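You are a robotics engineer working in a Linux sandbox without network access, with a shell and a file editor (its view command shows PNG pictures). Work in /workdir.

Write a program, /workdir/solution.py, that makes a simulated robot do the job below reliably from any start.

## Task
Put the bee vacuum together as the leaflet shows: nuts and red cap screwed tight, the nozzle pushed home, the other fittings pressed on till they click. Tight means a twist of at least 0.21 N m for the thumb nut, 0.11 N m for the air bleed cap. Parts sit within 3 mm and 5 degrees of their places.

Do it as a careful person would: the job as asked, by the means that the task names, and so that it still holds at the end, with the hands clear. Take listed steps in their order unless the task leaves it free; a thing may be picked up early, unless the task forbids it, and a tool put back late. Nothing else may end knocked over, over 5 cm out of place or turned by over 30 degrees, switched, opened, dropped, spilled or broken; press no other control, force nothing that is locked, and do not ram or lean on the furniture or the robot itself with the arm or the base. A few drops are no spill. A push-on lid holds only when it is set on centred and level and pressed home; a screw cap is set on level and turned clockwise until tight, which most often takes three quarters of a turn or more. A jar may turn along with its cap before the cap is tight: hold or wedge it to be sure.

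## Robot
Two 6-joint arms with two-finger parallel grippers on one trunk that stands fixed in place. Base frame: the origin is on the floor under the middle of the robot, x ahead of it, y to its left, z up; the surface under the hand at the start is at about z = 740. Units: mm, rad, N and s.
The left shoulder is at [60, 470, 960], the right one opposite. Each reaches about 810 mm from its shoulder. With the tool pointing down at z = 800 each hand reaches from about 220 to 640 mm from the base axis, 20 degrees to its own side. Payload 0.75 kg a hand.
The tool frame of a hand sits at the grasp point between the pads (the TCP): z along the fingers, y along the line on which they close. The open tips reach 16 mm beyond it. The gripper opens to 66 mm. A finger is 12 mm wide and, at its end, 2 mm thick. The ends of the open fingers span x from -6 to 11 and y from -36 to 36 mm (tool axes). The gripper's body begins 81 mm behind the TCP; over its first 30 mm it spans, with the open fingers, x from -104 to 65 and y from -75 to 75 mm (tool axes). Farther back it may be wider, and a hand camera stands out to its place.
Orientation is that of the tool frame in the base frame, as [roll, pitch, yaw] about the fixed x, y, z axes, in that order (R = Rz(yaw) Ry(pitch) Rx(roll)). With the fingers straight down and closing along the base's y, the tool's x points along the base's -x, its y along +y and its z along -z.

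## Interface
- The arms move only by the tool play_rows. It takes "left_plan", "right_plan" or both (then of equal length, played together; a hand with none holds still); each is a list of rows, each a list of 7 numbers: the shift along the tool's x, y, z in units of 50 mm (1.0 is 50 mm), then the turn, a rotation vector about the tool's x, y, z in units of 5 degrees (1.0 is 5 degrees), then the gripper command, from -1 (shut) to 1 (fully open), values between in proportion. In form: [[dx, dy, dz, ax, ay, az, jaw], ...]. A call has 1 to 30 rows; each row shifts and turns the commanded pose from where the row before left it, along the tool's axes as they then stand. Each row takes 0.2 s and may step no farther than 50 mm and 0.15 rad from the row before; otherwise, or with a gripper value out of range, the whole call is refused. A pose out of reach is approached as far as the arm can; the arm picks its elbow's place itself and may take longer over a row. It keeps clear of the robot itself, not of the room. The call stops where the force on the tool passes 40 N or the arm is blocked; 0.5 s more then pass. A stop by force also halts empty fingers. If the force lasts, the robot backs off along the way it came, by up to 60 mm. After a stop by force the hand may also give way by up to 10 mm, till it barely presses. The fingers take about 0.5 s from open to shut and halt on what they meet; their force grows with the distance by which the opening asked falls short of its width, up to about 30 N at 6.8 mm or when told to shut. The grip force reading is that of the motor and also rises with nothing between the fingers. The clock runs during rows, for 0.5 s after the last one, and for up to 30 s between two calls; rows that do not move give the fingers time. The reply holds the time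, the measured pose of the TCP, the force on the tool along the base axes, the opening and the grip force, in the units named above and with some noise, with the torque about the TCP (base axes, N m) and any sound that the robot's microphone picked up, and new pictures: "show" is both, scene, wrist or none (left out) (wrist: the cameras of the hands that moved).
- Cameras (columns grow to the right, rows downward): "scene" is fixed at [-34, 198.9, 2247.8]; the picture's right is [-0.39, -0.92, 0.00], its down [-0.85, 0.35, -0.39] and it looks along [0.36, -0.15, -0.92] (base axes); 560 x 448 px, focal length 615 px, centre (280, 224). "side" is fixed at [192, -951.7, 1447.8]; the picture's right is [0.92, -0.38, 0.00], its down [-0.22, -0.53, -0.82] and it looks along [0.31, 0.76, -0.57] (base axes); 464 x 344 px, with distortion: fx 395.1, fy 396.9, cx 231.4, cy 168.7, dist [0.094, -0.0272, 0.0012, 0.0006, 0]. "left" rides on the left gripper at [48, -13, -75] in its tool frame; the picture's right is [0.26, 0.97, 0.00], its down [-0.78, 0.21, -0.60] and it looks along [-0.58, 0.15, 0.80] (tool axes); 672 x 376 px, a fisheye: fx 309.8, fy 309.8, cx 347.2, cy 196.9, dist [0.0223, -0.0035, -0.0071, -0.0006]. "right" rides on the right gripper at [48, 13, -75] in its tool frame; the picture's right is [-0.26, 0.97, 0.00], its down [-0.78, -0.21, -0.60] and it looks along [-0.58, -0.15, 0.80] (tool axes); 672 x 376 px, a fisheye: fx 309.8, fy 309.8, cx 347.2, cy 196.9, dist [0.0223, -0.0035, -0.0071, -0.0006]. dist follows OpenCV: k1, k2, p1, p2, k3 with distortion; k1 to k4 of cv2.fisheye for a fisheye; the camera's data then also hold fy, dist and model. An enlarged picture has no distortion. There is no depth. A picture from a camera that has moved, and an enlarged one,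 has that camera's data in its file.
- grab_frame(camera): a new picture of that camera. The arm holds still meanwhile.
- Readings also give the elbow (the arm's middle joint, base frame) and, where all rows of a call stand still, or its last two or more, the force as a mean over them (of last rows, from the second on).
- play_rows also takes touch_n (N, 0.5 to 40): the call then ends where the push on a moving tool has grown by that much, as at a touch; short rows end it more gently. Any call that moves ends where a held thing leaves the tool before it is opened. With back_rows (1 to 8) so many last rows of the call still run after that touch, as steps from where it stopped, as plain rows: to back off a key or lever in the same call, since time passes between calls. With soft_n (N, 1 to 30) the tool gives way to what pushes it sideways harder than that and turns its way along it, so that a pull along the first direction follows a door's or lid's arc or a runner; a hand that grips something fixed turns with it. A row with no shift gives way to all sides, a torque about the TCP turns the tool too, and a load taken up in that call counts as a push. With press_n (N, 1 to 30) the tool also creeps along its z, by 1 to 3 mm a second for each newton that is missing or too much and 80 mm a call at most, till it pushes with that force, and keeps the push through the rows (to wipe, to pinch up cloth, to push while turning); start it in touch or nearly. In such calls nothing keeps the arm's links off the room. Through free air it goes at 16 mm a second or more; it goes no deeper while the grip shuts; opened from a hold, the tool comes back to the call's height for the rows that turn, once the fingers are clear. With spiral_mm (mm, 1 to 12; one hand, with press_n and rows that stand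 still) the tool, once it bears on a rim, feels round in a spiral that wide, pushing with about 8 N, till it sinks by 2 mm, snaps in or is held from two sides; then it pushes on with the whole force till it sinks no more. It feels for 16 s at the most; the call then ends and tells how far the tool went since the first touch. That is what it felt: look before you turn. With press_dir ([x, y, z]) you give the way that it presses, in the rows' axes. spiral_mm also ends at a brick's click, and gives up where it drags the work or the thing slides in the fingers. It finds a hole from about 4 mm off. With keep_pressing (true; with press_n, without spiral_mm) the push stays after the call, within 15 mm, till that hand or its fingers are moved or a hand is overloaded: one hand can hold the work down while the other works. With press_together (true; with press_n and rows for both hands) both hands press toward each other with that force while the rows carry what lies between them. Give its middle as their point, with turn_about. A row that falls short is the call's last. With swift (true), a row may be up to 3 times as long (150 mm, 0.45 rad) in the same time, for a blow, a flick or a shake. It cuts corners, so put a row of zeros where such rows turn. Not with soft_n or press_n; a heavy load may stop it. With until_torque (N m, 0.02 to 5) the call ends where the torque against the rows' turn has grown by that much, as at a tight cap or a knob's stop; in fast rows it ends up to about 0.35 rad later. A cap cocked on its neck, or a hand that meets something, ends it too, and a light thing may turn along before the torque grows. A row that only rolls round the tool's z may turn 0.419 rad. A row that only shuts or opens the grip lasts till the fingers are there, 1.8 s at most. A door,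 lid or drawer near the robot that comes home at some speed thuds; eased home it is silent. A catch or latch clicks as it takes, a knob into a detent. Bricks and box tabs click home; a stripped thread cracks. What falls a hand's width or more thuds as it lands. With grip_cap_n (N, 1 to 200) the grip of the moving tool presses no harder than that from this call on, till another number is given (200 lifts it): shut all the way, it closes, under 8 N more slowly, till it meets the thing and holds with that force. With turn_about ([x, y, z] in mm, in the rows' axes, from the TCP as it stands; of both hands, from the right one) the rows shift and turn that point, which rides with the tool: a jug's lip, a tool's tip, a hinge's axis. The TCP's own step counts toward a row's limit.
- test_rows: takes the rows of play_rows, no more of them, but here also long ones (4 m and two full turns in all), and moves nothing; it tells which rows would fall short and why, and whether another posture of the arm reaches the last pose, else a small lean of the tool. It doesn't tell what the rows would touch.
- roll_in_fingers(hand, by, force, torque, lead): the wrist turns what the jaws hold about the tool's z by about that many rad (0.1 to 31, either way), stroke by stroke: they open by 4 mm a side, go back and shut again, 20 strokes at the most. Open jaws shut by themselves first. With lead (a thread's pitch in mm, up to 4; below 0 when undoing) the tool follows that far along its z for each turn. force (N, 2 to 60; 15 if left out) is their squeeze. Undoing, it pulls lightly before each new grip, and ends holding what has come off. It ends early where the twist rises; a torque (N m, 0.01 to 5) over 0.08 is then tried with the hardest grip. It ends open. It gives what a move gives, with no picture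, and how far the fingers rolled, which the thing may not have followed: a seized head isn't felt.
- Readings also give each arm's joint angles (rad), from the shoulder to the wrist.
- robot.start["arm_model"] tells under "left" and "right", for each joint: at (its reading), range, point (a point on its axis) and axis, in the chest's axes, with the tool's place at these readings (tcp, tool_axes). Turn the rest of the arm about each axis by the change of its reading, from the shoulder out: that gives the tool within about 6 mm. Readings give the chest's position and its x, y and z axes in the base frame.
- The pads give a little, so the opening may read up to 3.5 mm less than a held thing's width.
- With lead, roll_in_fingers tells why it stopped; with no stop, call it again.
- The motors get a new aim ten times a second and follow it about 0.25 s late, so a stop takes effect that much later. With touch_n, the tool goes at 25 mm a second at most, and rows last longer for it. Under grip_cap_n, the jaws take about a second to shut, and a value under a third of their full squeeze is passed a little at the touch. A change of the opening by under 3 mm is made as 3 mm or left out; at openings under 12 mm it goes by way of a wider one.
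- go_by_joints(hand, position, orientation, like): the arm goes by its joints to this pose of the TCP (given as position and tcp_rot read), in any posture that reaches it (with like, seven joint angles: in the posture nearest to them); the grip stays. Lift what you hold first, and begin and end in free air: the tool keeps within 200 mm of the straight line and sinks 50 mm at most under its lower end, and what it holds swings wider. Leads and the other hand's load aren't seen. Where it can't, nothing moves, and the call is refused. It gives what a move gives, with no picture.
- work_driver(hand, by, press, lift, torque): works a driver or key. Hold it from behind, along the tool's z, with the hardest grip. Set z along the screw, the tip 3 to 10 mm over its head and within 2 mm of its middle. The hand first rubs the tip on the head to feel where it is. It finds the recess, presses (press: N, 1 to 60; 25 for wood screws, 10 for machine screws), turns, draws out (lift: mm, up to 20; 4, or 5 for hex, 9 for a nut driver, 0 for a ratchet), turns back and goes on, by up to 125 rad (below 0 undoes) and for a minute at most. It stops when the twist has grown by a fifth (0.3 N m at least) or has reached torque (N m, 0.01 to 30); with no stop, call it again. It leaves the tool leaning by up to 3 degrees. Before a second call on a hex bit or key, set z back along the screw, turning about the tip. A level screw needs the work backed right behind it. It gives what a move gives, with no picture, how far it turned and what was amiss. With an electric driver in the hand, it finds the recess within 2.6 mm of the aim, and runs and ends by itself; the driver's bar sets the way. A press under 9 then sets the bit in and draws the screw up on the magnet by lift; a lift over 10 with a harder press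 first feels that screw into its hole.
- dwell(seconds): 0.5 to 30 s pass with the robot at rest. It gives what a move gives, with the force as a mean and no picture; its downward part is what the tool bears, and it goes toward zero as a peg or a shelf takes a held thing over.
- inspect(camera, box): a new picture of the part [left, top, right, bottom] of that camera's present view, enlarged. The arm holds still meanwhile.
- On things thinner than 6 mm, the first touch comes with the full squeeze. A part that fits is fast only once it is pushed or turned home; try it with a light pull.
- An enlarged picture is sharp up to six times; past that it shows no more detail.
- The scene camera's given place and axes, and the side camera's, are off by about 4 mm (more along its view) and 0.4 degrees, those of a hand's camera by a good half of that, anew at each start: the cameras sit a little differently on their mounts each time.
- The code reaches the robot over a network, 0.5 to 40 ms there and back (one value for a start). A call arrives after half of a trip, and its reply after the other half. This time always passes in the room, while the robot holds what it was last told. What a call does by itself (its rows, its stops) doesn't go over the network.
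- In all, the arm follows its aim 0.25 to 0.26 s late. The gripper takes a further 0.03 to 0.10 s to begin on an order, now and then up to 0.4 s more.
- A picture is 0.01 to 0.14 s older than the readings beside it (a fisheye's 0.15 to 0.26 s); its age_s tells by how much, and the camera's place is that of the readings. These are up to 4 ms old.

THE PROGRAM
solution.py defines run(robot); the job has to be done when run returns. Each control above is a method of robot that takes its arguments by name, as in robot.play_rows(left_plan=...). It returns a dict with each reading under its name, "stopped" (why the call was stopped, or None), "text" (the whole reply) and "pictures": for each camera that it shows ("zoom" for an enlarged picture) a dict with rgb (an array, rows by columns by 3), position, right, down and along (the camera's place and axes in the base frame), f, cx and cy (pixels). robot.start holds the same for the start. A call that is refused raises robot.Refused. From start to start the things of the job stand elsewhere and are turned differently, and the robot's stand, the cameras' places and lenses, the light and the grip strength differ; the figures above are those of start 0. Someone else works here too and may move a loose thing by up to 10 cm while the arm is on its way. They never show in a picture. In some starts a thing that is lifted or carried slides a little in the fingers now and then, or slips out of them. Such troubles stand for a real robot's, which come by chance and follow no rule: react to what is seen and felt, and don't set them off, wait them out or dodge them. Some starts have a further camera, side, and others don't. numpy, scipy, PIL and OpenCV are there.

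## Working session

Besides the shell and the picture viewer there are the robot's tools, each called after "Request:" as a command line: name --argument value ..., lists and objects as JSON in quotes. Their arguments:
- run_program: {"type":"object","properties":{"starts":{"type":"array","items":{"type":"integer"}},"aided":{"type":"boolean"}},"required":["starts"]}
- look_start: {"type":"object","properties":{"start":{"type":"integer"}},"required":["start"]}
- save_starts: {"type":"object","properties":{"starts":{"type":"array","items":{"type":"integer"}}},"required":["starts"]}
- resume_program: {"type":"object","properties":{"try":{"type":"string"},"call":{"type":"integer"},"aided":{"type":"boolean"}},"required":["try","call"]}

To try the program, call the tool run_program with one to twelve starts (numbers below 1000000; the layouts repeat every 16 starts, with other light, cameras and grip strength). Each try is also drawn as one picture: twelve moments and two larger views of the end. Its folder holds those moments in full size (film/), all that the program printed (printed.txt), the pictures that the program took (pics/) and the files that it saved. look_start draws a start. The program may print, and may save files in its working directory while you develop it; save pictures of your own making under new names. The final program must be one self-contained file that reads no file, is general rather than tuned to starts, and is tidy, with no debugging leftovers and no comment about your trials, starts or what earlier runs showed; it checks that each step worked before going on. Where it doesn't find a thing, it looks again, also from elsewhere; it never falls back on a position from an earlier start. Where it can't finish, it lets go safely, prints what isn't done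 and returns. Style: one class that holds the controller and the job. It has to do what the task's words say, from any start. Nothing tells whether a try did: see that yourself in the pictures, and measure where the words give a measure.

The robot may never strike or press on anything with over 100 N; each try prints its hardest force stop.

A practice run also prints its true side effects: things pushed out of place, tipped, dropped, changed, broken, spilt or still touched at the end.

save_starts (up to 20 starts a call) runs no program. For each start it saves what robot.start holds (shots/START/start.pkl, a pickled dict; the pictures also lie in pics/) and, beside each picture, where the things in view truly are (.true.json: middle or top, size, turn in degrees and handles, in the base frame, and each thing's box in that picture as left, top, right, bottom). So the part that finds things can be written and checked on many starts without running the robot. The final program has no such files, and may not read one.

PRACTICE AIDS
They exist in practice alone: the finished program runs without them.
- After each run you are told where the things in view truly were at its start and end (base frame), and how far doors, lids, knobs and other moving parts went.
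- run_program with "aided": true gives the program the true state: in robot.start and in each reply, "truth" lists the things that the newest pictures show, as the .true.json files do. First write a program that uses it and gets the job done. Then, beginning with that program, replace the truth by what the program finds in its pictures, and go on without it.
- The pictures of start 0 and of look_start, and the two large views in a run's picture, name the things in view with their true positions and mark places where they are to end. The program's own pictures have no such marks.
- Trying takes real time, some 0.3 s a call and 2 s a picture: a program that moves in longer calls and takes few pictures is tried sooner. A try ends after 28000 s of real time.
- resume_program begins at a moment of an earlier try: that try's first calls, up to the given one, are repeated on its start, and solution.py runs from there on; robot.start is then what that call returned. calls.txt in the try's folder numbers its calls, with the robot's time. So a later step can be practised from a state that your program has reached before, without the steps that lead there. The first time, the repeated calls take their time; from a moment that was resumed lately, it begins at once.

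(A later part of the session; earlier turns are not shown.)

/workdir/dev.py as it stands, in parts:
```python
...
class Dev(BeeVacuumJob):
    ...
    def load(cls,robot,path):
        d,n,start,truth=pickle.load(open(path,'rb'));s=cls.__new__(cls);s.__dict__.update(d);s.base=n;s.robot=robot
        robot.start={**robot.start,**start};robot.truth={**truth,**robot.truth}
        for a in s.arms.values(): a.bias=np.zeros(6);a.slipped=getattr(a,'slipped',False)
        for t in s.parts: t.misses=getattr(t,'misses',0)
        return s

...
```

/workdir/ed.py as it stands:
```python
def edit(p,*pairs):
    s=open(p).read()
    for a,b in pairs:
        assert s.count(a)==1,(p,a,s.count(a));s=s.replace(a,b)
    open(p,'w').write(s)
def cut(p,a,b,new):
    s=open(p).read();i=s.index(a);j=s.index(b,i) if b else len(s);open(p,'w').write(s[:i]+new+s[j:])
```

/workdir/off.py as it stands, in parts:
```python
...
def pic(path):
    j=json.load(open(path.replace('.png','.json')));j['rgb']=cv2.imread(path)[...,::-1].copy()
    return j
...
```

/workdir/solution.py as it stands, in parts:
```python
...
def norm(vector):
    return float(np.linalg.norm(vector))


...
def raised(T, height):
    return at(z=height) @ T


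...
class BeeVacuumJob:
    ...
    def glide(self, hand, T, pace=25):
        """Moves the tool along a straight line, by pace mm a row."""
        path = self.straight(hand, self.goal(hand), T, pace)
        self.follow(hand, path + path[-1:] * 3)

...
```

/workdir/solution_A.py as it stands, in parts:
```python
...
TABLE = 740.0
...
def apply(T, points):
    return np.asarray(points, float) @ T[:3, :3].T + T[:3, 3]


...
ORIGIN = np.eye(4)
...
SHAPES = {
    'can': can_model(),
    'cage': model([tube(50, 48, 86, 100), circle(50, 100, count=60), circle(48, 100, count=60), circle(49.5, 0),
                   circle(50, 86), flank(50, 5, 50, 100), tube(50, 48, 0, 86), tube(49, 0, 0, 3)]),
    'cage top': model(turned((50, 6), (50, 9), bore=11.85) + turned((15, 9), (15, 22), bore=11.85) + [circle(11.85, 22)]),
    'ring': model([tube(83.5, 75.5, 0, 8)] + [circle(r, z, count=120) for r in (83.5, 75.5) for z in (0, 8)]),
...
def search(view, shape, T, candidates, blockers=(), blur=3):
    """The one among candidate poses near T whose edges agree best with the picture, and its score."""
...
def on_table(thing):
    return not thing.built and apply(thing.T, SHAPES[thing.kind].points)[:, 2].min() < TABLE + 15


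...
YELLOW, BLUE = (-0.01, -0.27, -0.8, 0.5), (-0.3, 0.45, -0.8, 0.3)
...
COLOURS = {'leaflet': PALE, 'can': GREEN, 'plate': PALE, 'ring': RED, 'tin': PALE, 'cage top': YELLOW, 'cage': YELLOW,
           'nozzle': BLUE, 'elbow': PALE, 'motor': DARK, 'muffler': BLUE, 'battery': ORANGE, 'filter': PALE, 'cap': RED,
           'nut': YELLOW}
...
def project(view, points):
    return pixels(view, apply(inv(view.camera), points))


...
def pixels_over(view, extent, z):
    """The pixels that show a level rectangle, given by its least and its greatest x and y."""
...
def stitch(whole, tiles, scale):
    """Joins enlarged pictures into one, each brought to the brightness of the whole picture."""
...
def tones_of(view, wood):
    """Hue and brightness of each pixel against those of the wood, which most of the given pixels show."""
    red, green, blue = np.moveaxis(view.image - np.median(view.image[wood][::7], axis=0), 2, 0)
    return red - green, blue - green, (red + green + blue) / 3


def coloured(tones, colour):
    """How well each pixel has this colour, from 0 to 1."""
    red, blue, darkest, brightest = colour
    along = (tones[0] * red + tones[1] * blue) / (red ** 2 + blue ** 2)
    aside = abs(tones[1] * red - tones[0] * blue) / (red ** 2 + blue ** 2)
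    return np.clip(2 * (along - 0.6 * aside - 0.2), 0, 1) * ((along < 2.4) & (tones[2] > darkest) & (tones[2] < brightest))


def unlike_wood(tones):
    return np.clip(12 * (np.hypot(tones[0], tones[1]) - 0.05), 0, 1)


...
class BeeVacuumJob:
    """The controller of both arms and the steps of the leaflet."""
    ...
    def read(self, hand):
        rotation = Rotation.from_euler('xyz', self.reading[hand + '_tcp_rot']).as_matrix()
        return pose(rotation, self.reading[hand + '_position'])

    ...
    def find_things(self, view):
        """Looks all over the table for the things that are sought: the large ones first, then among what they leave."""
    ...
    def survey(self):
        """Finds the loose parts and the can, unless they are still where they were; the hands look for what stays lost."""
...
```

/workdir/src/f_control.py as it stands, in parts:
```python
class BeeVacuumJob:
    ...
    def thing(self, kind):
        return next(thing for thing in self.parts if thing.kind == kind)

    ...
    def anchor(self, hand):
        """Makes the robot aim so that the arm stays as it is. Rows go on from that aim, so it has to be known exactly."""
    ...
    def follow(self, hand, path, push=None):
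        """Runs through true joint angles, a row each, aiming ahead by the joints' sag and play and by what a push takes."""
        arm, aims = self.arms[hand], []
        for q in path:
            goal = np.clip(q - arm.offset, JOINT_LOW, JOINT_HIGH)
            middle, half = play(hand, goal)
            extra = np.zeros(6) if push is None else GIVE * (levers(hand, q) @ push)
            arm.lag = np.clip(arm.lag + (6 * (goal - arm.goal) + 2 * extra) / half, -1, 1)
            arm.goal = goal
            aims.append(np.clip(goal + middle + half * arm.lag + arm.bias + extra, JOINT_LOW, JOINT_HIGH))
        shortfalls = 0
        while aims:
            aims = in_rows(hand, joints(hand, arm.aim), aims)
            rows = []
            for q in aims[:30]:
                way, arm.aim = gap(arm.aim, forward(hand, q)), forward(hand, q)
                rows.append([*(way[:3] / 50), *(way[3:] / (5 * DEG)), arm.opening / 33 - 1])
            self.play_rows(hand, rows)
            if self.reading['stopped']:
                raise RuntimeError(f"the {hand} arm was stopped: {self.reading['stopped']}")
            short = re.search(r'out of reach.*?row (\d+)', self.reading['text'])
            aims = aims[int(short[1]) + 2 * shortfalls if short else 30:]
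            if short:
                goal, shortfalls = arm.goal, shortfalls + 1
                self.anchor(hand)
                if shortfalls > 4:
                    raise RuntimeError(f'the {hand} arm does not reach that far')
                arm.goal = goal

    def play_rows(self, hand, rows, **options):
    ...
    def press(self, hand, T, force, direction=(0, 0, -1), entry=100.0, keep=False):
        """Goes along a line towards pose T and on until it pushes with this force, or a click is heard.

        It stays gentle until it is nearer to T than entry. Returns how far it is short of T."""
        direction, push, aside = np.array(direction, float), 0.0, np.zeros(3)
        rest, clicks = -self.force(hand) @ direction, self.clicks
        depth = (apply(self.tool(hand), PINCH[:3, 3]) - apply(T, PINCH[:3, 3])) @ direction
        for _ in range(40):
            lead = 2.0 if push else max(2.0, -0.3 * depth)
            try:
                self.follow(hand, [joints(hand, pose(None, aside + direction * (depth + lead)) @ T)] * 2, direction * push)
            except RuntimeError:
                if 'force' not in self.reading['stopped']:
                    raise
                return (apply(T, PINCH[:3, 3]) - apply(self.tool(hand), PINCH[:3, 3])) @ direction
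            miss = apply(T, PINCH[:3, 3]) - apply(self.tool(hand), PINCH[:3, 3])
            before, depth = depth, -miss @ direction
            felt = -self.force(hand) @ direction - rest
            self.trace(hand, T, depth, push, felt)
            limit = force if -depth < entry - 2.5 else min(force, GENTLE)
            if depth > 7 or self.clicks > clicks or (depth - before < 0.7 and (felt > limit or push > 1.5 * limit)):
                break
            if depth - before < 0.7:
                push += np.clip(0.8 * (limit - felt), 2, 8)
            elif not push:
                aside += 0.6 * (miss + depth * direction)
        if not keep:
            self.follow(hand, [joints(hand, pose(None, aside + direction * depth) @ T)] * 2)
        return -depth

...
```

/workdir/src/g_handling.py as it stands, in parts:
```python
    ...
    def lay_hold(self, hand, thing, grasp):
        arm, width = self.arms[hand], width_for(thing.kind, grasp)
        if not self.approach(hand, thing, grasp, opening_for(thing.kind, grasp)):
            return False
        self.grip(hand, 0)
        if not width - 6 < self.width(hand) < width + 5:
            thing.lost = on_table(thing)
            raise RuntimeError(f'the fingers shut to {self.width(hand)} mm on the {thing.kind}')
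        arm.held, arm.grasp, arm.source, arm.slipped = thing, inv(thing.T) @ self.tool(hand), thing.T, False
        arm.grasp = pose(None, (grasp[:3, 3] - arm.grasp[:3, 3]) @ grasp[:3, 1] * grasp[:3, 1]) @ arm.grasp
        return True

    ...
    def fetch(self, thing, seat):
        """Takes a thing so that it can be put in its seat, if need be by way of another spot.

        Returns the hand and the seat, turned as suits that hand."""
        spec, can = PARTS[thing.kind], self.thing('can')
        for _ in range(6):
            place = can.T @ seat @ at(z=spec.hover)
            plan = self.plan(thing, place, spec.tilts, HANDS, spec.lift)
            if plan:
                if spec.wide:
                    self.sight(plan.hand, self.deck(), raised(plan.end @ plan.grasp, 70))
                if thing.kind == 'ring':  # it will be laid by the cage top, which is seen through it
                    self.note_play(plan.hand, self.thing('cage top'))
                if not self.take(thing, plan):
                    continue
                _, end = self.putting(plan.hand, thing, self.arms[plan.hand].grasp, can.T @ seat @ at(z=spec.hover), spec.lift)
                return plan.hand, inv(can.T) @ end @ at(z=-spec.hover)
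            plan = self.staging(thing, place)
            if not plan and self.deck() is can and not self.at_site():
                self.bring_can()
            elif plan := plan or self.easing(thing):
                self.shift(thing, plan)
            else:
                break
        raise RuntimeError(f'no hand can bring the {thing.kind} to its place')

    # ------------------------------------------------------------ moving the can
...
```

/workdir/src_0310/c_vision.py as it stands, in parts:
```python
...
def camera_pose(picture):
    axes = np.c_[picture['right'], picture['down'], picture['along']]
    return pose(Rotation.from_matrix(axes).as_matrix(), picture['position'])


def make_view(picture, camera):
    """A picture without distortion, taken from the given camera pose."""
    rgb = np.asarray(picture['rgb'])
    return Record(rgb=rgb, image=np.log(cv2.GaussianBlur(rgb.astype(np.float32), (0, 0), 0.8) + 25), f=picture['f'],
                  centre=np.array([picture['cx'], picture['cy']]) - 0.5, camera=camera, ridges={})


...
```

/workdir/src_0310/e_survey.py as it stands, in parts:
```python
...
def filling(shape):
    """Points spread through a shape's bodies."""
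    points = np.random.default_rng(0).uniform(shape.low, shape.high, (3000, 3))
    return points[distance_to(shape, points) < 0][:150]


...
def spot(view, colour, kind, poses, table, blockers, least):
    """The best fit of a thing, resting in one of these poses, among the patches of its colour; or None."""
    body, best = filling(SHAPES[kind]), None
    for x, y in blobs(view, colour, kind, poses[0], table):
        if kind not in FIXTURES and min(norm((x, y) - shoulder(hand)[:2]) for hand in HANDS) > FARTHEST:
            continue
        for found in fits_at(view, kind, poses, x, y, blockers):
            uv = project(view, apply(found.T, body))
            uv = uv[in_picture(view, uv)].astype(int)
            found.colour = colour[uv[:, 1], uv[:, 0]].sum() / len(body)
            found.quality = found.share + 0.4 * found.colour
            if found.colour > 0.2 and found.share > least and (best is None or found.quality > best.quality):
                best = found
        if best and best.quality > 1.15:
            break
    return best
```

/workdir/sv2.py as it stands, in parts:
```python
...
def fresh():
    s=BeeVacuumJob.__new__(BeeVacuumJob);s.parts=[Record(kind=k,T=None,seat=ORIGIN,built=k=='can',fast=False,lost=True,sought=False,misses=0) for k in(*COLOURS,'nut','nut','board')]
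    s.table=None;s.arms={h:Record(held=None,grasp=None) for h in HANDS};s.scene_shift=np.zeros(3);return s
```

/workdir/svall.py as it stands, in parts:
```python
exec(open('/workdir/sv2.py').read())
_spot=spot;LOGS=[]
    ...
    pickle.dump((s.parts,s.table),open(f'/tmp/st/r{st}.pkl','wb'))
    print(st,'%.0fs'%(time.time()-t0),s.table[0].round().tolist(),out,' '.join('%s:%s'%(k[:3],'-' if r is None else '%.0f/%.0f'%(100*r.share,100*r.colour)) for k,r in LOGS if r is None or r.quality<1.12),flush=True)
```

View /tmp/sv.png

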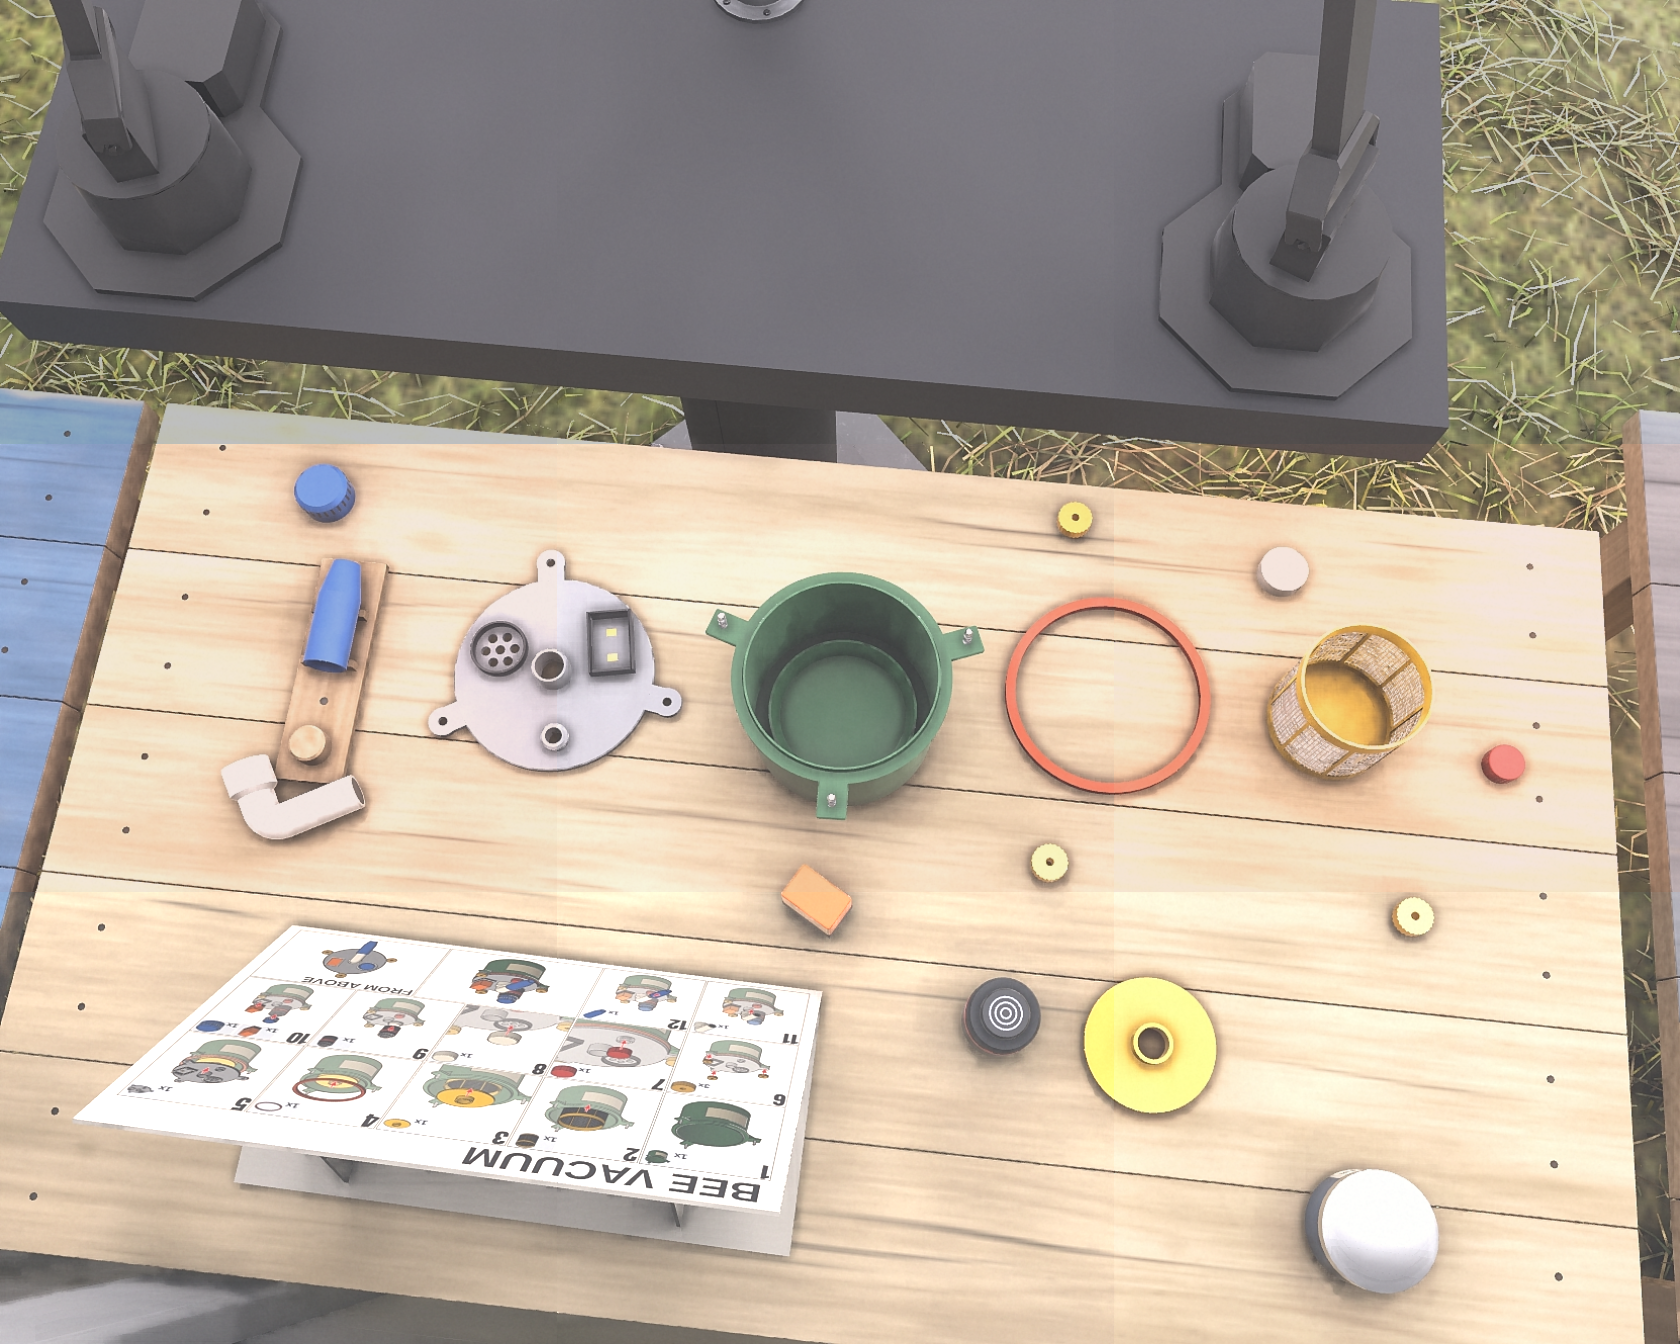

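```bash
cd /workdir && cat > rs2.py <<'EOF'
exec(open('/workdir/off.py').read())
import sys
_fits=fits_at
def fits_at(view,kind,poses,x,y,*a):
    r=_fits(view,kind,poses,x,y,*a)
    if kind=='nut': print('   blob',round(x),round(y),project(view,np.array([[x,y,TABLE+10]]))[0].round(),[(round(f.share,2),f.count) for f in r])
    return r
_spot=spot
def spot(view,colour,kind,*a):
    r=_spot(view,colour,kind,*a)
    print(kind,None if r is None else (r.T[:2,3].round(),round(r.share,2),round(r.colour,2)))
    return r
D='/workdir/runs/%s/pics/'%sys.argv[1];fs=sorted(glob.glob(D+'*.png'),key=lambda f:int(os.path.basename(f).split('_')[0]))
sc=[i for i,f in enumerate(fs) if 'scene' in f and '000_' not in f]
def sview(i):
    p=stitch(pic(fs[i]),[pic(f) for f in fs[i+1:i+10]],3);return make_view(p,camera_pose(p))
s=BeeVacuumJob.__new__(BeeVacuumJob)
s.parts=[Record(kind=kind,T=None,seat=ORIGIN,built=kind=='can',fast=False,lost=True,sought=kind in COLOURS,misses=0) for kind in (*COLOURS,'nut','nut','board')]
s.table=None;v=sview(sc[0]);s.find_things(v)
print(s.table)
tones=tones_of(v,pixels_over(v,s.table,TABLE));c=coloured(tones,YELLOW)
for u,w in ((1075,520),(1050,862),(1414,916)):
    print(u,w,[np.median(t[w-12:w+12,u-12:u+12]).round(2) for t in tones],c[w-12:w+12,u-12:u+12].mean().round(2), unlike_wood(tones)[w-12:w+12,u-12:u+12].mean().round(2))
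EOF
time python rs2.py 079_start57; cat off.py | head -20; grep -n "def fit\b" -A48 src/c_vision.py
```

```text
leaflet (array([651., -46.]), 1.0, np.float32(0.81))
can (array([432., 155.]), 0.92, np.float32(0.86))
plate (array([421., -85.]), 0.92, np.float32(0.78))
ring (array([390., 370.]), 1.0, np.float32(0.96))
tin (array([782., 572.]), 0.69, np.float32(0.85))
cage top (array([667., 416.]), 0.97, np.float32(0.99))
cage (array([393., 550.]), 0.74, np.float32(0.39))
nozzle (array([ 442., -266.]), 0.99, np.float32(0.95))
elbow (array([ 528., -314.]), 0.89, np.float32(0.9))
motor (array([661., 299.]), 0.88, np.float32(0.77))
muffler (array([ 285., -305.]), 0.91, np.float32(0.93))
battery (array([588., 152.]), 0.88, np.float32(0.66))
filter (array([269., 510.]), 0.76, np.float32(0.73))
cap (array([416., 690.]), 1.0, np.float32(0.99))
   blob 239 333 [1074.  518.] [(0.98, 110)]
nut (array([241., 333.]), 0.98, np.float32(0.94))
   blob 551 608 [1403.  919.] [(0.97, 110)]
   blob 538 328 [1046.  864.] [(0.92, 107)]
   blob 451 780 [1619.  817.] [(0.61, 68)]
   blob 210 -448 [182. 399.] [(0.72, 81)]
   blob 210 -317 [329. 413.] [(0.69, 77)]
   blob 451 780 [1619.  817.] [(0.61, 68)]
   blob 552 605 [1399.  920.] [(0.99, 112)]
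   blob 213 -450 [178. 402.] [(0.46, 52)]
nut (array([ 203., -446.]), 0.72, np.float32(0.22))
   blob 551 608 [1403.  919.] [(0.97, 110)]
   blob 538 328 [1046.  864.] [(0.92, 107)]
   blob 451 780 [1619.  817.] [(0.61, 68)]
   blob 210 -317 [329. 413.] [(0.69, 77)]
   blob 451 780 [1619.  817.] [(0.61, 68)]
   blob 552 605 [1399.  920.] [(0.99, 112)]
   blob 210 -317 [329. 413.] [(0.69, 77)]
   blob 440 779 [1618.  803.] [(0.65, 73)]
nut (array([452., 787.]), 0.65, np.float32(0.39))
[[ 207.5 -462.5]
 [ 902.5  782.5]]
1075 520 [np.float32(-0.04), np.float32(-0.35), np.float32(-0.08)] 0.98 1.0
1050 862 [np.float32(-0.08), np.float32(-0.1), np.float32(0.03)] 0.1 0.93
1414 916 [np.float32(-0.09), np.float32(-0.05), np.float32(0.08)] 0.07 0.7
exec(open('/workdir/dev.py').read())
class FakeRobot:
    class Refused(Exception): pass
    start={}
def load(p): return Dev.load(Proxy(FakeRobot()),p)
def pic(path):
    j=json.load(open(path.replace('.png','.json')));j['rgb']=cv2.imread(path)[...,::-1].copy()
    return j
def hview(s,hand,path,width):
    p=pic(path);arm=s.arms[hand]
    read=joints(hand,camera_pose(p)@inv(arm.given_mount));v=make_view(p,forward(hand,read+arm.offset)@arm.mount)
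    v.read,v.tool=read,forward(hand,read+arm.offset);v.fingers=(finger_model(width),v.tool);return v
150:def fit(view, shape, T, doubt, blockers=(), reaches=(12, 8, 5, 3, 2.5), prior=None):
151-    """Draws a shape's pose onto the picture's edges. doubt: how far, along the base's axes, it may be from the prior."""
152-    prior = T if prior is None else prior
153-    axes = np.kron(np.eye(2), prior[:3, :3]) / np.array(doubt, float)[:, None]
154-    firmness = axes.T @ axes
155-    for reach in reaches:
156-        points, uv, normals = visible_edges(view, shape, T, blockers)
157-        if len(points) < 8:
158-            return Record(T=T, share=0.0, count=0, information=np.zeros((6, 6)))
159-        rough = shape.rough * view.f / norm(apply(T, points.mean(0)) - view.camera[:3, 3])
160-        distance, weight = nearest_edges(view, uv, normals, reach + 1.5 * rough)
161-        wanted = (uv * normals).sum(1) + distance
162-        for round_ in range(4):
163-            seen = inv(view.camera) @ T
164-            local = apply(seen, points)
165-            miss = wanted - (pixels(view, local) * normals).sum(1)
166-            pull = view.f / local[:, 2:] * np.c_[normals, -(normals * local[:, :2]).sum(1) / local[:, 2]] @ seen[:3, :3]
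167-            jacobian = np.c_[pull, np.cross(points, pull)]
168-            trust = weight / (1 + (miss / max(0.6 + 2 * rough, 0.6 * reach / (1 + round_))) ** 2) / 4
169-            information = jacobian.T @ (jacobian * trust[:, None])
170-            T = T @ step(np.linalg.solve(information + firmness, jacobian.T @ (trust * miss) + firmness @ gap(T, prior)))
171-    agree = (abs(miss) < 1.3 + 1.3 * rough) & (weight > 0)
172-    return Record(T=T, share=float(agree.mean()), count=int(agree.sum()), information=information)
173-
174-
175-def evidence(found):
176-    """The edge points that bear a fit out, less twice those that don't."""
177-    return found.count * (3 - 2 / max(found.share, 0.1))
178-
179-
180-def best_fit(view, shape, T, doubt, blockers=()):
181-    """Fits from several distances, since edges that lie close together are easily mistaken for one another.
182-
183-    A small part hardly shows how it leans, so it is turned only if that fits clearly better."""
184-    ray, best = apply(T, (shape.low + shape.high) / 2) - view.camera[:3, 3], None
185-    small = norm(shape.high - shape.low) < 70 and doubt[3] > 0.01
186-    starts = ((0, 6), (0, 14), (0.015, 10), (-0.015, 10), (0.035, 10), (-0.035, 10))
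187-    for doubt, gain in [((*doubt[:3], 0.002, 0.002, doubt[5]), 0.02), (doubt, 0.06)] if small else [(doubt, 0.02)]:
188-        for nearer, reach in starts:
189-            found = fit(view, shape, pose(None, -nearer * ray) @ T, doubt, blockers, (reach, reach, 5, 3, 2.5), T)
190-            best = found if best is None or found.share > best.share + gain else best
191-            if best.share > 0.88:
192-                return best
193-    return best
real	0m12.416s
user	0m14.240s
sys	0m0.204s
```

```bash
cd /workdir && cp -r src src_0450 && python - <<'EOF'
from ed import edit
edit('src/e_survey.py',
("""            if found.colour > 0.2 and found.share > least and (best is None or found.quality > best.quality):
""","""            telling = found.share > (least if found.colour > 0.2 else 0.88) and found.colour > 0.03  # glare bleaches colours
            if telling and (best is None or found.quality > best.quality):
"""))
edit('src/f_control.py',
("""        shortfalls = 0
        while aims:
""","""        shortfalls, goal = 0, arm.goal
        while aims:
"""),
("""            if self.reading['stopped']:
                raise RuntimeError(f"the {hand} arm was stopped: {self.reading['stopped']}")
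            short = re.search(r'out of reach.*?row (\\d+)', self.reading['text'])
            aims = aims[int(short[1]) + 2 * shortfalls if short else 30:]
            if short:
                goal, shortfalls = arm.goal, shortfalls + 1
                self.anchor(hand)
                if shortfalls > 4:
                    raise RuntimeError(f'the {hand} arm does not reach that far')
                arm.goal = goal
""","""XXX"""))
EOF
git diff --stat 2>/dev/null; cat mk.sh; grep -h "left the tool" runs/079_start47/printed.txt runs/079_start61/printed.txt runs/079_start48/printed.txt| head -20; grep -n "left the tool" -B3 -A2 runs/079_start47/calls.txt | head -60; ls /tmp/st; head -5 sv2.py
```

```text
# mk.sh final | dev "extra python" "main args"
cd /workdir
if [ "$1" = final ]; then cat src/*.py | python -c "
import sys,re
s=sys.stdin.read()
s=s.replace('    def trace(self, *details):\n        pass\n\n','');s=re.sub(r' *self\.trace\(.*\)\n','',s);print(s,end='')" > solution.py
else printf "exec(open('/workdir/dev.py').read())\n$2\ndef run(robot): main(robot,$3)\n" > solution.py; fi
if [ "$1" = solo ]; then python - <<'PY'
import glob
src=''.join(open(f).read() for f in sorted(glob.glob('/workdir/src/*.py')))
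d=open('/workdir/dev.py').read().replace("SRC=''.join(open(f).read() for f in sorted(glob.glob('/workdir/src/*.py')))","SRC="+repr(src))
open('/workdir/solution.py','w').write(d+"\ndef run(robot): main(robot)\n")
PY
fi
Nozzle: trying again, since the left arm was stopped: stopped in row 2 (left hand): the held thing left the tool; the commanded pose is now the measured one.
Nozzle: trying again, since the left arm was stopped: stopped in row 2 (left hand): the held thing left the tool; the commanded pose is now the measured one.
Nozzle: trying again, since the left arm was stopped: stopped in row 2 (left hand): the held thing left the tool; the commanded pose is now the measured one.
Nozzle: trying again, since the left arm was stopped: stopped in row 3 (left hand): the held thing left the tool; the commanded pose is now the measured one.
Giving up, since the left arm was stopped: stopped in row 2 (left hand): the held thing left the tool; the commanded pose is now the measured one. Not done: nozzle.
Elbow: trying again, since the left arm was stopped: stopped in row 2 (left hand): the held thing left the tool; the commanded pose is now the measured one.
Ring: trying again, since the left arm was stopped: stopped in row 23 (left hand): the held thing left the tool; the commanded pose is now the measured one.
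0.pkl
00_0.jpg
00_16.jpg
01_1.jpg
01_17.jpg
02_18.jpg
02_2.jpg
03_19.jpg
03_3.jpg
04_4.jpg
05_21.jpg
05_5.jpg
06_22.jpg
06_6.jpg
07_23.jpg
07_7.jpg
08_24.jpg
08_8.jpg
09_25.jpg
09_9.jpg
1.pkl
10.pkl
10_10.jpg
10_26.jpg
11.pkl
11_11.jpg
11_27.jpg
12.pkl
12_12.jpg
13.pkl
13_13.jpg
13_29.jpg
14.pkl
14_14.jpg
15.pkl
15_15.jpg
16.pkl
17.pkl
18.pkl
19.pkl
2.pkl
21.pkl
22.pkl
23.pkl
24.pkl
25.pkl
26.pkl
27.pkl
29.pkl
3.pkl
4.pkl
5.pkl
6.pkl
7.pkl
8.pkl
9.pkl
r0.pkl
r1.pkl
r10.pkl
r11.pkl
r12.pkl
r13.pkl
r14.pkl
r15.pkl
r16.pkl
r17.pkl
r18.pkl
r19.pkl
r2.pkl
r21.pkl
r22.pkl
r23.pkl
r24.pkl
r25.pkl
r26.pkl
r27.pkl
r29.pkl
r3.pkl
r4.pkl
r5.pkl
r6.pkl
r7.pkl
r8.pkl
r9.pkl
"""offline survey on the tiles in a run's pics: sv2.py rundir [first scene index]"""
exec(open('/workdir/off.py').read())
def tiles_of(d,k=0):
    sc=sorted(glob.glob(d+'/pics/*_scene.png'))[1:]
    sc=[f for f in sc if os.path.exists(f.replace('scene','zoom').replace('/%s_'%f.split('/')[-1].split('_')[0],'/%03d_'%(int(f.split('/')[-1].split('_')[0])+9)))]
```

```bash
cd /workdir && python - <<'EOF'
from ed import edit
edit('src/f_control.py',
("""XXX""","""            stopped = self.reading['stopped']
            if stopped and (arm.held or not arm.opening or 'left the tool' not in stopped):  # open fingers may leave a thing
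                raise RuntimeError(f'the {hand} arm was stopped: {stopped}')
            short = re.search(r'(?:out of reach.*?|stopped in )row (\\d+)', stopped or self.reading['text'])
            aims = aims[int(short[1]) - bool(stopped) + 2 * shortfalls if short else 30:]
            if short:
                shortfalls += 1
                self.anchor(hand)
                if shortfalls > 4:
                    raise RuntimeError(f'the {hand} arm does not reach that far')
                arm.goal = goal
"""))
EOF
sed -i 's/r is None or r.quality<1.12/r is None or r.quality<1.12 or r.colour<0.21/' svall.py
(OMP_NUM_THREADS=1 OPENBLAS_NUM_THREADS=1 python svall.py 0 1 2 3 4 5 6 7 8 9 10 11 12 13 > /tmp/sva.txt 2>&1 &) ; (OMP_NUM_THREADS=1 OPENBLAS_NUM_THREADS=1 python svall.py 14 15 16 17 18 19 21 22 23 24 25 26 27 29 > /tmp/svb.txt 2>&1 &) ; grep -n "thumb" src/e_parts.py; cat runs/079_start57/printed.txt; cat runs/079_start47/printed.txt; grep -n "def stroke" -B60 -A90 src/h_screwing.py | cut -d- -f2- | head -190
```

```text
21:         thumb=None, tight=0.0):
26:    thumb: where, and how far open, the fingertips can press it till it clicks, if it does."""
28:                  wide=wide, lift=lift or entry + 22, hover=hover, thumb=thumb, tight=tight)
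41:    'cage top': part(17, 30, at(z=100), 6, 26, thumb=((0, 0, 9), 44)),
47:    'motor': part(50, 54, PLATE_TOP @ MOTOR_SEAT, 20, 30, STEEP, thumb=((0, 0, 75), 14)),
48:    'battery': part(38, 30, PLATE_TOP @ BATTERY_BAY, 13, 28, STEEP, round=False, thumb=((0, 0, 49), 14)),
49:    'muffler': part(14, 45, PLATE_TOP @ MOTOR_SEAT @ at(z=65), 12, 28, STEEP, thumb=((0, 0, 26), 14)),
50:    'elbow': part(33, 28, PLATE_TOP, 20, 28, (32, 40, 48, 56), round=False, wide=True, thumb=((0, -5, 62), 14)),
102:    return (norm(off[:2, 3]) < 3 and off[2, 3] > -7 and min(off[2, 3], short) < (6 if spec.thumb else 2)
103:            and lean_of(off) < (8 if spec.thumb else 4) * DEG and (spec.round or abs(np.sin(yaw_of(off))) < 0.1))
Nut 2: trying again, since the fingers shut to 0.0 mm on the nut.
Nut 3: trying again, since no hand can bring the nut to its place.
Nut 3: trying again, since no hand can bring the nut to its place.
Nut 3: trying again, since no hand can bring the nut to its place.
Nut 3: trying again, since no hand can bring the nut to its place.
Nut 3: trying again, since no hand can bring the nut to its place.
Giving up, since no hand can bring the nut to its place. Not done: nut 3, tightening nut 1, tightening nut 2, tightening nut 3, checking nut 1, checking nut 2, checking nut 3, cap, tightening the cap, filter, motor, battery, muffler, elbow, nozzle.
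Cage: trying again, since the nut is not where it was seen.
Nozzle: trying again, since the elbow has come loose.
Nozzle: trying again, since the left arm was stopped: stopped in row 2 (left hand): the held thing left the tool; the commanded pose is now the measured one.
Nozzle: trying again, since the left arm was stopped: stopped in row 2 (left hand): the held thing left the tool; the commanded pose is now the measured one.
Nozzle: trying again, since the left arm was stopped: stopped in row 2 (left hand): the held thing left the tool; the commanded pose is now the measured one.
Nozzle: trying again, since the left arm was stopped: stopped in row 3 (left hand): the held thing left the tool; the commanded pose is now the measured one.
Giving up, since the left arm was stopped: stopped in row 2 (left hand): the held thing left the tool; the commanded pose is now the measured one. Not done: nozzle.
            if norm(inv(arm.grasp)[:2, 3]) > 2.5 or arm.grasp[2, 2] > -np.cos(4 * DEG):
                raise RuntimeError(f'the {thing.kind} sits askew in the fingers')
            self.press(hand, self.line_up(hand, plate, seat, entry + 3) @ arm.grasp, 3, keep=True)
            self.roll(hand, STROKE, 0.2, until_torque=SEATING_TWIST + 0.05)
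            low = self.tool(hand)
            self.glide(hand, raised(low, 7), 3)
            self.check_hold(hand)
            self.look_at(hand, plate, 8, lean=0.05)
            place = inv(plate.seen @ inv(plate.seat) @ seat) @ thing.T
            self.trace(place)
            if place[2, 3] < entry + 1:
                self.glide(hand, low, 3)
                arm.held = None
                self.build_in(thing, seat)
                self.grip(hand, PARTS[thing.kind].width + 16)
                return
            self.glide(hand, raised(low, 25), 10)
            self.roll(hand, -STROKE)
        raise RuntimeError(f'the {thing.kind} does not take on its thread')

    def reach_over(self, thing):
        """Brings open fingers round a part that is on its thread. Returns the hand."""
        spec, obstacles = PARTS[thing.kind], self.obstacles(thing)

        def around_it(hand, height):
            return self.wound_back(hand, pose(down(), apply(thing.T, (0, 0, spec.pinch + height))) @ at(z=-10))

        hand = max(HANDS, key=lambda hand: hand_room(hand, around_it(hand, 26), spec.width + 18, obstacles))
        self.take_turn(hand)
        self.arms[hand].opening = spec.width + 18
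        self.travel(hand, around_it(hand, 26))
        self.expect(hand, self.thing('plate'), 10)
        self.look_at(hand, thing, 8)
        self.settle(hand, around_it(hand, 26), 2, 3)
        self.glide(hand, around_it(hand, 2), 10)
        return hand

    def regrip(self, hand, thing, start, forth=0.3):
        """Rolls the open fingers back and shuts them on a part that is on its thread, so far forth of the wrist's axis."""
        spec, middle = PARTS[thing.kind], at(forth, 0, 10)
        self.roll(hand, start - self.angles(hand)[5])
        if not self.look_at(hand, thing, 6):
            raise RuntimeError(f'the {thing.kind} is not seen between the fingers')
        T = self.wound_back(hand, pose(down(), apply(thing.T, (0, 0, spec.pinch))), start) @ inv(middle)
        if norm((T - self.tool(hand))[:2, 3]) > 7:  # the can has been pushed aside
            self.glide(hand, raised(self.tool(hand), 24), 12)
            self.look_at(hand, self.thing('plate'), 12)
            self.glide(hand, raised(T, 24), 12)
            self.glide(hand, T, 10)
        self.follow(hand, [joints(hand, T)] * 2)
        if self.settle(hand, T, 0.6, 1.2, middle[:3, 3]) > 2.5:
            raise RuntimeError(f'the fingers do not get round the {thing.kind}')
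        self.grip(hand, 0)
        if abs(self.width(hand) - spec.width + 1.5) > 3:
            raise RuntimeError(f'the fingers shut to {self.width(hand)} mm on the {thing.kind}')

    def ungrip(self, hand, thing):
        thing.T = pose(thing.T[:3, :3], apply(self.tool(hand), (0, 0, 10 + PARTS[thing.kind].pinch)))
        self.grip(hand, PARTS[thing.kind].width + 16)

92:    def stroke(self, hand, thing):
        """Turns a part on by one stroke of the wrist. Tells whether it met a stop."""
        self.regrip(hand, thing, -STROKE / 2)
        stopped = self.roll(hand, STROKE, 0.25, until_torque=SEATING_TWIST)
        self.ungrip(hand, thing)
        return stopped

    def twist_up(self, hand, thing):
        """Turns a seated part by small steps until the wrist feels well over the twist asked for, and notes if it did.

        The pads lie across the arm's stiff direction, so that the part is not pushed out between them.
        Tells whether the part went stiffly."""
        wanted, most = PARTS[thing.kind].tight + WRIST_FRICTION + TWIST_MARGIN, 0.0
        self.regrip(hand, thing, -2.0, 1.5)
        start = self.tool(hand)
        for _ in range(30):
            missing, walked = wanted - self.twist(hand), norm((self.tool(hand) - start)[:2, 3]) > 3
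            if missing <= 0 or walked or self.angles(hand)[5] > -0.3 or self.roll(hand, np.clip(missing, 0.06, 0.2), 0.05):
                break
            most = max(most, self.twist(hand))
            self.trace(hand)
        thing.fast = self.twist(hand) >= wanted and not self.reading['stopped']
        self.roll(hand, -0.7 * np.clip(self.twist(hand), 0, wanted))
        self.ungrip(hand, thing)
        return walked or most > SEATING_TWIST + WRIST_FRICTION

    def tighten(self, hand, thing):
        seated = thing.fast
        for _ in range(14):
            if seated or self.stroke(hand, thing):
                seated = self.twist_up(hand, thing)
                if thing.fast:
                    return
        raise RuntimeError(f'the {thing.kind} does not get tight')
```

```bash
cd /workdir && python - <<'EOF'
from ed import edit
edit('src/f_control.py',
("""                if 'force' not in self.reading['stopped']:
""","""                if 'force' not in (self.reading['stopped'] or ''):
"""))
edit('src/g_handling.py',
("""            thing.lost = on_table(thing)
            raise RuntimeError(f'the fingers shut""","""            thing.lost, thing.misses = on_table(thing), 2 * bool(self.troubles)
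            raise RuntimeError(f'the fingers shut"""),
("""                break
        raise RuntimeError(f'no hand can bring""","""                break
        thing.lost, thing.misses = on_table(thing), thing.misses + 1
        raise RuntimeError(f'no hand can bring"""))
EOF
grep -n "reading\['stopped'\]" src/*.py; grep -n "def on_table" -A4 src/*.py; grep -n "^TRIES\|^PATIENCE" src/*.py; sleep 100; cat /tmp/sva.txt /tmp/svb.txt
```

```text
src/f_control.py:86:            stopped = self.reading['stopped']
src/f_control.py:101:        if self.reading['stopped']:
src/f_control.py:102:            arm.slipped |= 'left the tool' in self.reading['stopped']
src/f_control.py:159:                if 'force' not in (self.reading['stopped'] or ''):
src/f_control.py:196:        return bool(self.reading['stopped'])
src/h_screwing.py:113:        thing.fast = self.twist(hand) >= wanted and not self.reading['stopped']
src/d_space.py:52:def on_table(thing):
src/d_space.py-53-    return not thing.built and apply(thing.T, SHAPES[thing.kind].points)[:, 2].min() < TABLE + 15
src/d_space.py-54-
src/d_space.py-55-
src/d_space.py-56-def above_table(kind, T):
src/e_parts.py:10:TRIES = 6  # of each step
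src/e_parts.py:11:PATIENCE = 3600  # s, after which a step is not tried again
0 7s [242.0, -682.0] ['elbow at [ 638. -544.] true [656.0, -545.0, 761.0]'] tin:74/85 cag:88/45
1 7s [252.0, -792.0] [] tin:65/81 cag:79/41
2 7s [252.0, -538.0] [] tin:75/79 cag:87/39
3 6s [262.0, -828.0] [] cag:83/38
4 6s [272.0, -742.0] [] tin:79/81 cag:83/38
5 7s [208.0, -488.0] [] tin:70/74 cag:79/45
6 7s [172.0, -632.0] [] rin:80/77 tin:72/81 cag:78/41
7 6s [212.0, -728.0] [] cag:84/52
8 7s [258.0, -768.0] [] cag:96/38
9 7s [218.0, -482.0] [] tin:75/84 fil:73/97
10 6s [208.0, -692.0] [] cag:92/40
11 7s [252.0, -582.0] [] tin:98/8 fil:69/98
12 7s [198.0, -682.0] [] tin:78/83
13 18s [222.0, -688.0] [] tin:68/84 cag:78/39 nut:98/27 nut:99/11
14 7s [302.0, -732.0] [] cag:85/44
15 7s [258.0, -742.0] [] tin:73/88
16 7s [258.0, -672.0] [] cag:86/53
17 28s [268.0, -778.0] [] tin:- cag:73/61 mot:94/45 fil:81/47
18 7s [262.0, -538.0] [] tin:-
19 6s [262.0, -832.0] [] cag:83/39
21 8s [208.0, -482.0] [] tin:77/74 cag:85/45
22 7s [178.0, -642.0] [] tin:72/84 cag:81/44
23 7s [202.0, -738.0] [] cag:90/53
24 7s [258.0, -788.0] [] tin:75/88 cag:89/43 fil:71/100
25 7s [212.0, -482.0] [] tin:77/64 cag:69/49
26 7s [212.0, -678.0] [] tin:68/80 cag:92/48
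27 6s [268.0, -578.0] [] cag:87/41 nut:91/26
29 8s [202.0, -698.0] [] cag:88/45
```

```bash
cd /workdir && python - <<'EOF'
from ed import edit
edit('src/e_survey.py',
("""    body, best = filling(SHAPES[kind]), None
""","""    body, best = filling(SHAPES[kind]), None
    least = max(least, 0.75) if kind == 'nut' else least  # so plain an outline is easily mimicked by knots and grass
"""))
EOF
cat > /tmp/t11.py <<'EOF'
exec(open('/workdir/sv2.py').read())
p,truth=pickle.load(open('/tmp/st/11.pkl','rb'))
s=fresh();s.scene_view=lambda:make_view(p,camera_pose(p));s.hand_views=lambda:iter(());s.survey()
v=make_view(p,camera_pose(p));im=v.rgb[...,::-1].copy()
for t in s.things:
    uv=project(v,apply(t.T,SHAPES[t.kind].points)).astype(np.int32);cv2.polylines(im,[cv2.convexHull(uv)],True,(255,0,255),1);cv2.putText(im,t.kind,tuple(map(int,uv.mean(0))),0,0.7,(0,0,0),2)
cv2.imwrite('/tmp/t11.png',cv2.resize(im,None,fx=0.6,fy=0.6,interpolation=cv2.INTER_AREA))
print([(t['name'],t['centre']) for t in truth if 'tin' in t['name']], s.thing('tin').T[:3,3])
EOF
(python /tmp/t11.py > /tmp/t11.txt 2>&1 &); python rs2.py 079_start57 | grep -v blob; cat /tmp/t11.txt
```

```text
leaflet (array([651., -46.]), 1.0, np.float32(0.81))
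can (array([432., 155.]), 0.92, np.float32(0.86))
plate (array([421., -85.]), 0.92, np.float32(0.78))
ring (array([390., 370.]), 1.0, np.float32(0.96))
tin (array([782., 572.]), 0.69, np.float32(0.85))
cage top (array([667., 416.]), 0.97, np.float32(0.99))
cage (array([393., 550.]), 0.74, np.float32(0.39))
nozzle (array([ 442., -266.]), 0.99, np.float32(0.95))
elbow (array([ 528., -314.]), 0.89, np.float32(0.9))
motor (array([661., 299.]), 0.88, np.float32(0.77))
muffler (array([ 285., -305.]), 0.91, np.float32(0.93))
battery (array([588., 152.]), 0.88, np.float32(0.66))
filter (array([269., 510.]), 0.76, np.float32(0.73))
cap (array([416., 690.]), 1.0, np.float32(0.99))
nut (array([241., 333.]), 0.98, np.float32(0.94))
nut (array([548., 615.]), 0.99, np.float32(0.11))
nut (array([537., 330.]), 0.92, np.float32(0.12))
[[ 207.5 -462.5]
 [ 902.5  782.5]]
1075 520 [np.float32(-0.04), np.float32(-0.35), np.float32(-0.08)] 0.98 1.0
1050 862 [np.float32(-0.08), np.float32(-0.1), np.float32(0.03)] 0.1 0.93
1414 916 [np.float32(-0.09), np.float32(-0.05), np.float32(0.08)] 0.07 0.7
[] [830.43 461.27 740.  ]
```

View /tmp/t11.png

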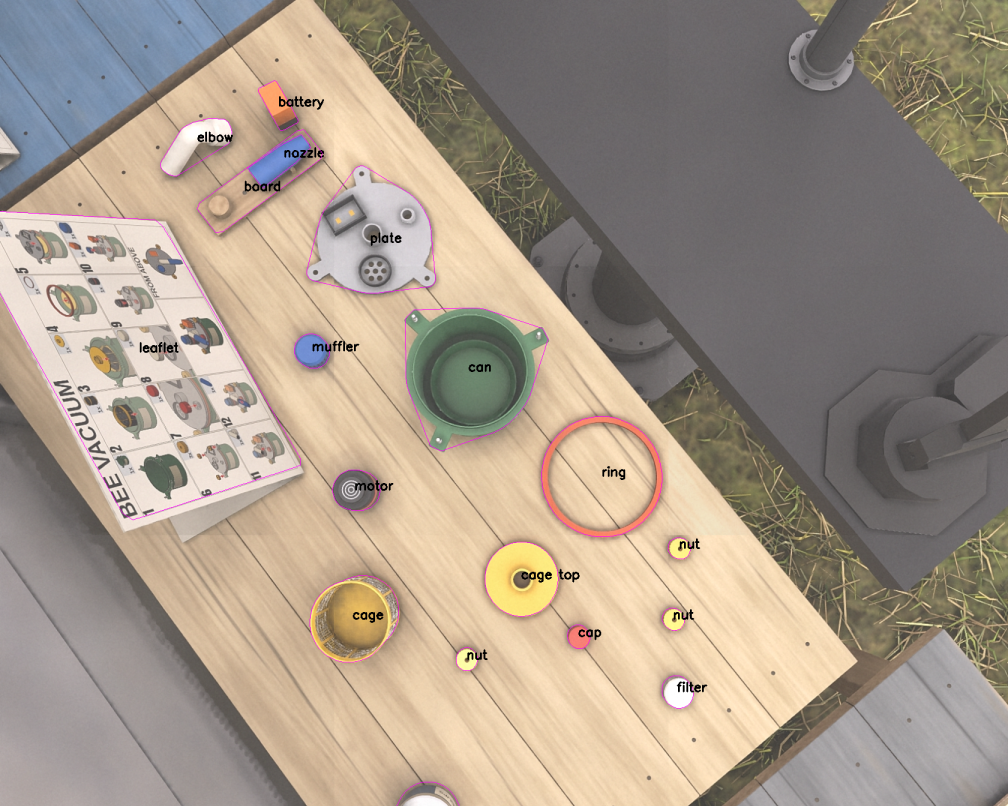

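```bash
cd /workdir && bash mk.sh final && (timeout 100 python mock.py > /tmp/mock.txt 2>&1 &) ; cat > /tmp/tf.py <<'EOF'
exec(open('/workdir/solution.py').read())
import pickle,glob
st=pickle.load(open(glob.glob('/workdir/shots/*/start.pkl')[0],'rb'))
class R:
    class Refused(Exception): pass
    start=st; stops=[]
    def play_rows(s,**k):
        rows=k['left_plan'];m=s.stops.pop(0) if s.stops else (None,'ok');print('  rows',len(rows),m)
        return {**st,'stopped':m[0],'text':m[1]}
    def go_by_joints(s,**k): print('  anchor');return {**st,'stopped':None,'text':'x'}
r=R();j=BeeVacuumJob(r);j.anchor('left');a=j.arms['left']
L='stopped in row 2 (left hand): the held thing left the tool; the commanded pose is now the measured one'
for name,stops,opening in (('plain',[],14),('left',[(L,L)],14),('shut',[(L,L)],0),('reach',[(None,'pose out of reach at row 3')],14),('force',[('stopped in row 1: force','')],14),('always',[(L,L)]*9,14)):
    print(name);r.stops=list(stops);a.opening=opening;j.anchor('left');T=raised(j.goal('left'),-45)
    try: j.glide('left',T,14);print('  done',norm(j.goal('left')-T).round(3))
    except RuntimeError as e: print('  raised',e)
EOF
python /tmp/tf.py; awk 'length>135' solution.py | head; sleep 45; tail -15 /tmp/mock.txt
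```

```text
  anchor
plain
  anchor
  rows 10 (None, 'ok')
   trace [-0.  0.  0.] lean 0.0
   trace [-0.  0.  0.] lean 0.0
 take elbow right at [ 566. -637.  748.] lean 7 tilt 47 merit 2.7 call 633
   width 27 grasp off [-0. -0. -0. -0.  0.  0.]
   inserted, short 0.0 clicks 5
# 23 nozzle: call 643 clock 325 cpu 17 ov0
 take nozzle right at [ 501. -636.  765.] lean 90 tilt 7 merit 4.6 call 643
   width 33 grasp off [-0.  0. -0.  0. -0. -0.]
The bee vacuum is put together.
--- easing
('right', array([ 543.1 , -439.63,  762.56]), np.float64(99.0))
--- on can
False [449.29 -45.32 860.  ] 1.4901161193847656e-08
--- slip
True 2
Traceback (most recent call last):
  File "/tmp/tf.py", line 15, in <module>
    try: j.glide('left',T,14);print('  done',norm(j.goal('left')-T).round(3))
                                             ^^^^^^^^^^^^^^^^^^^^^^^^^^^^
AttributeError: 'float' object has no attribute 'round'
```

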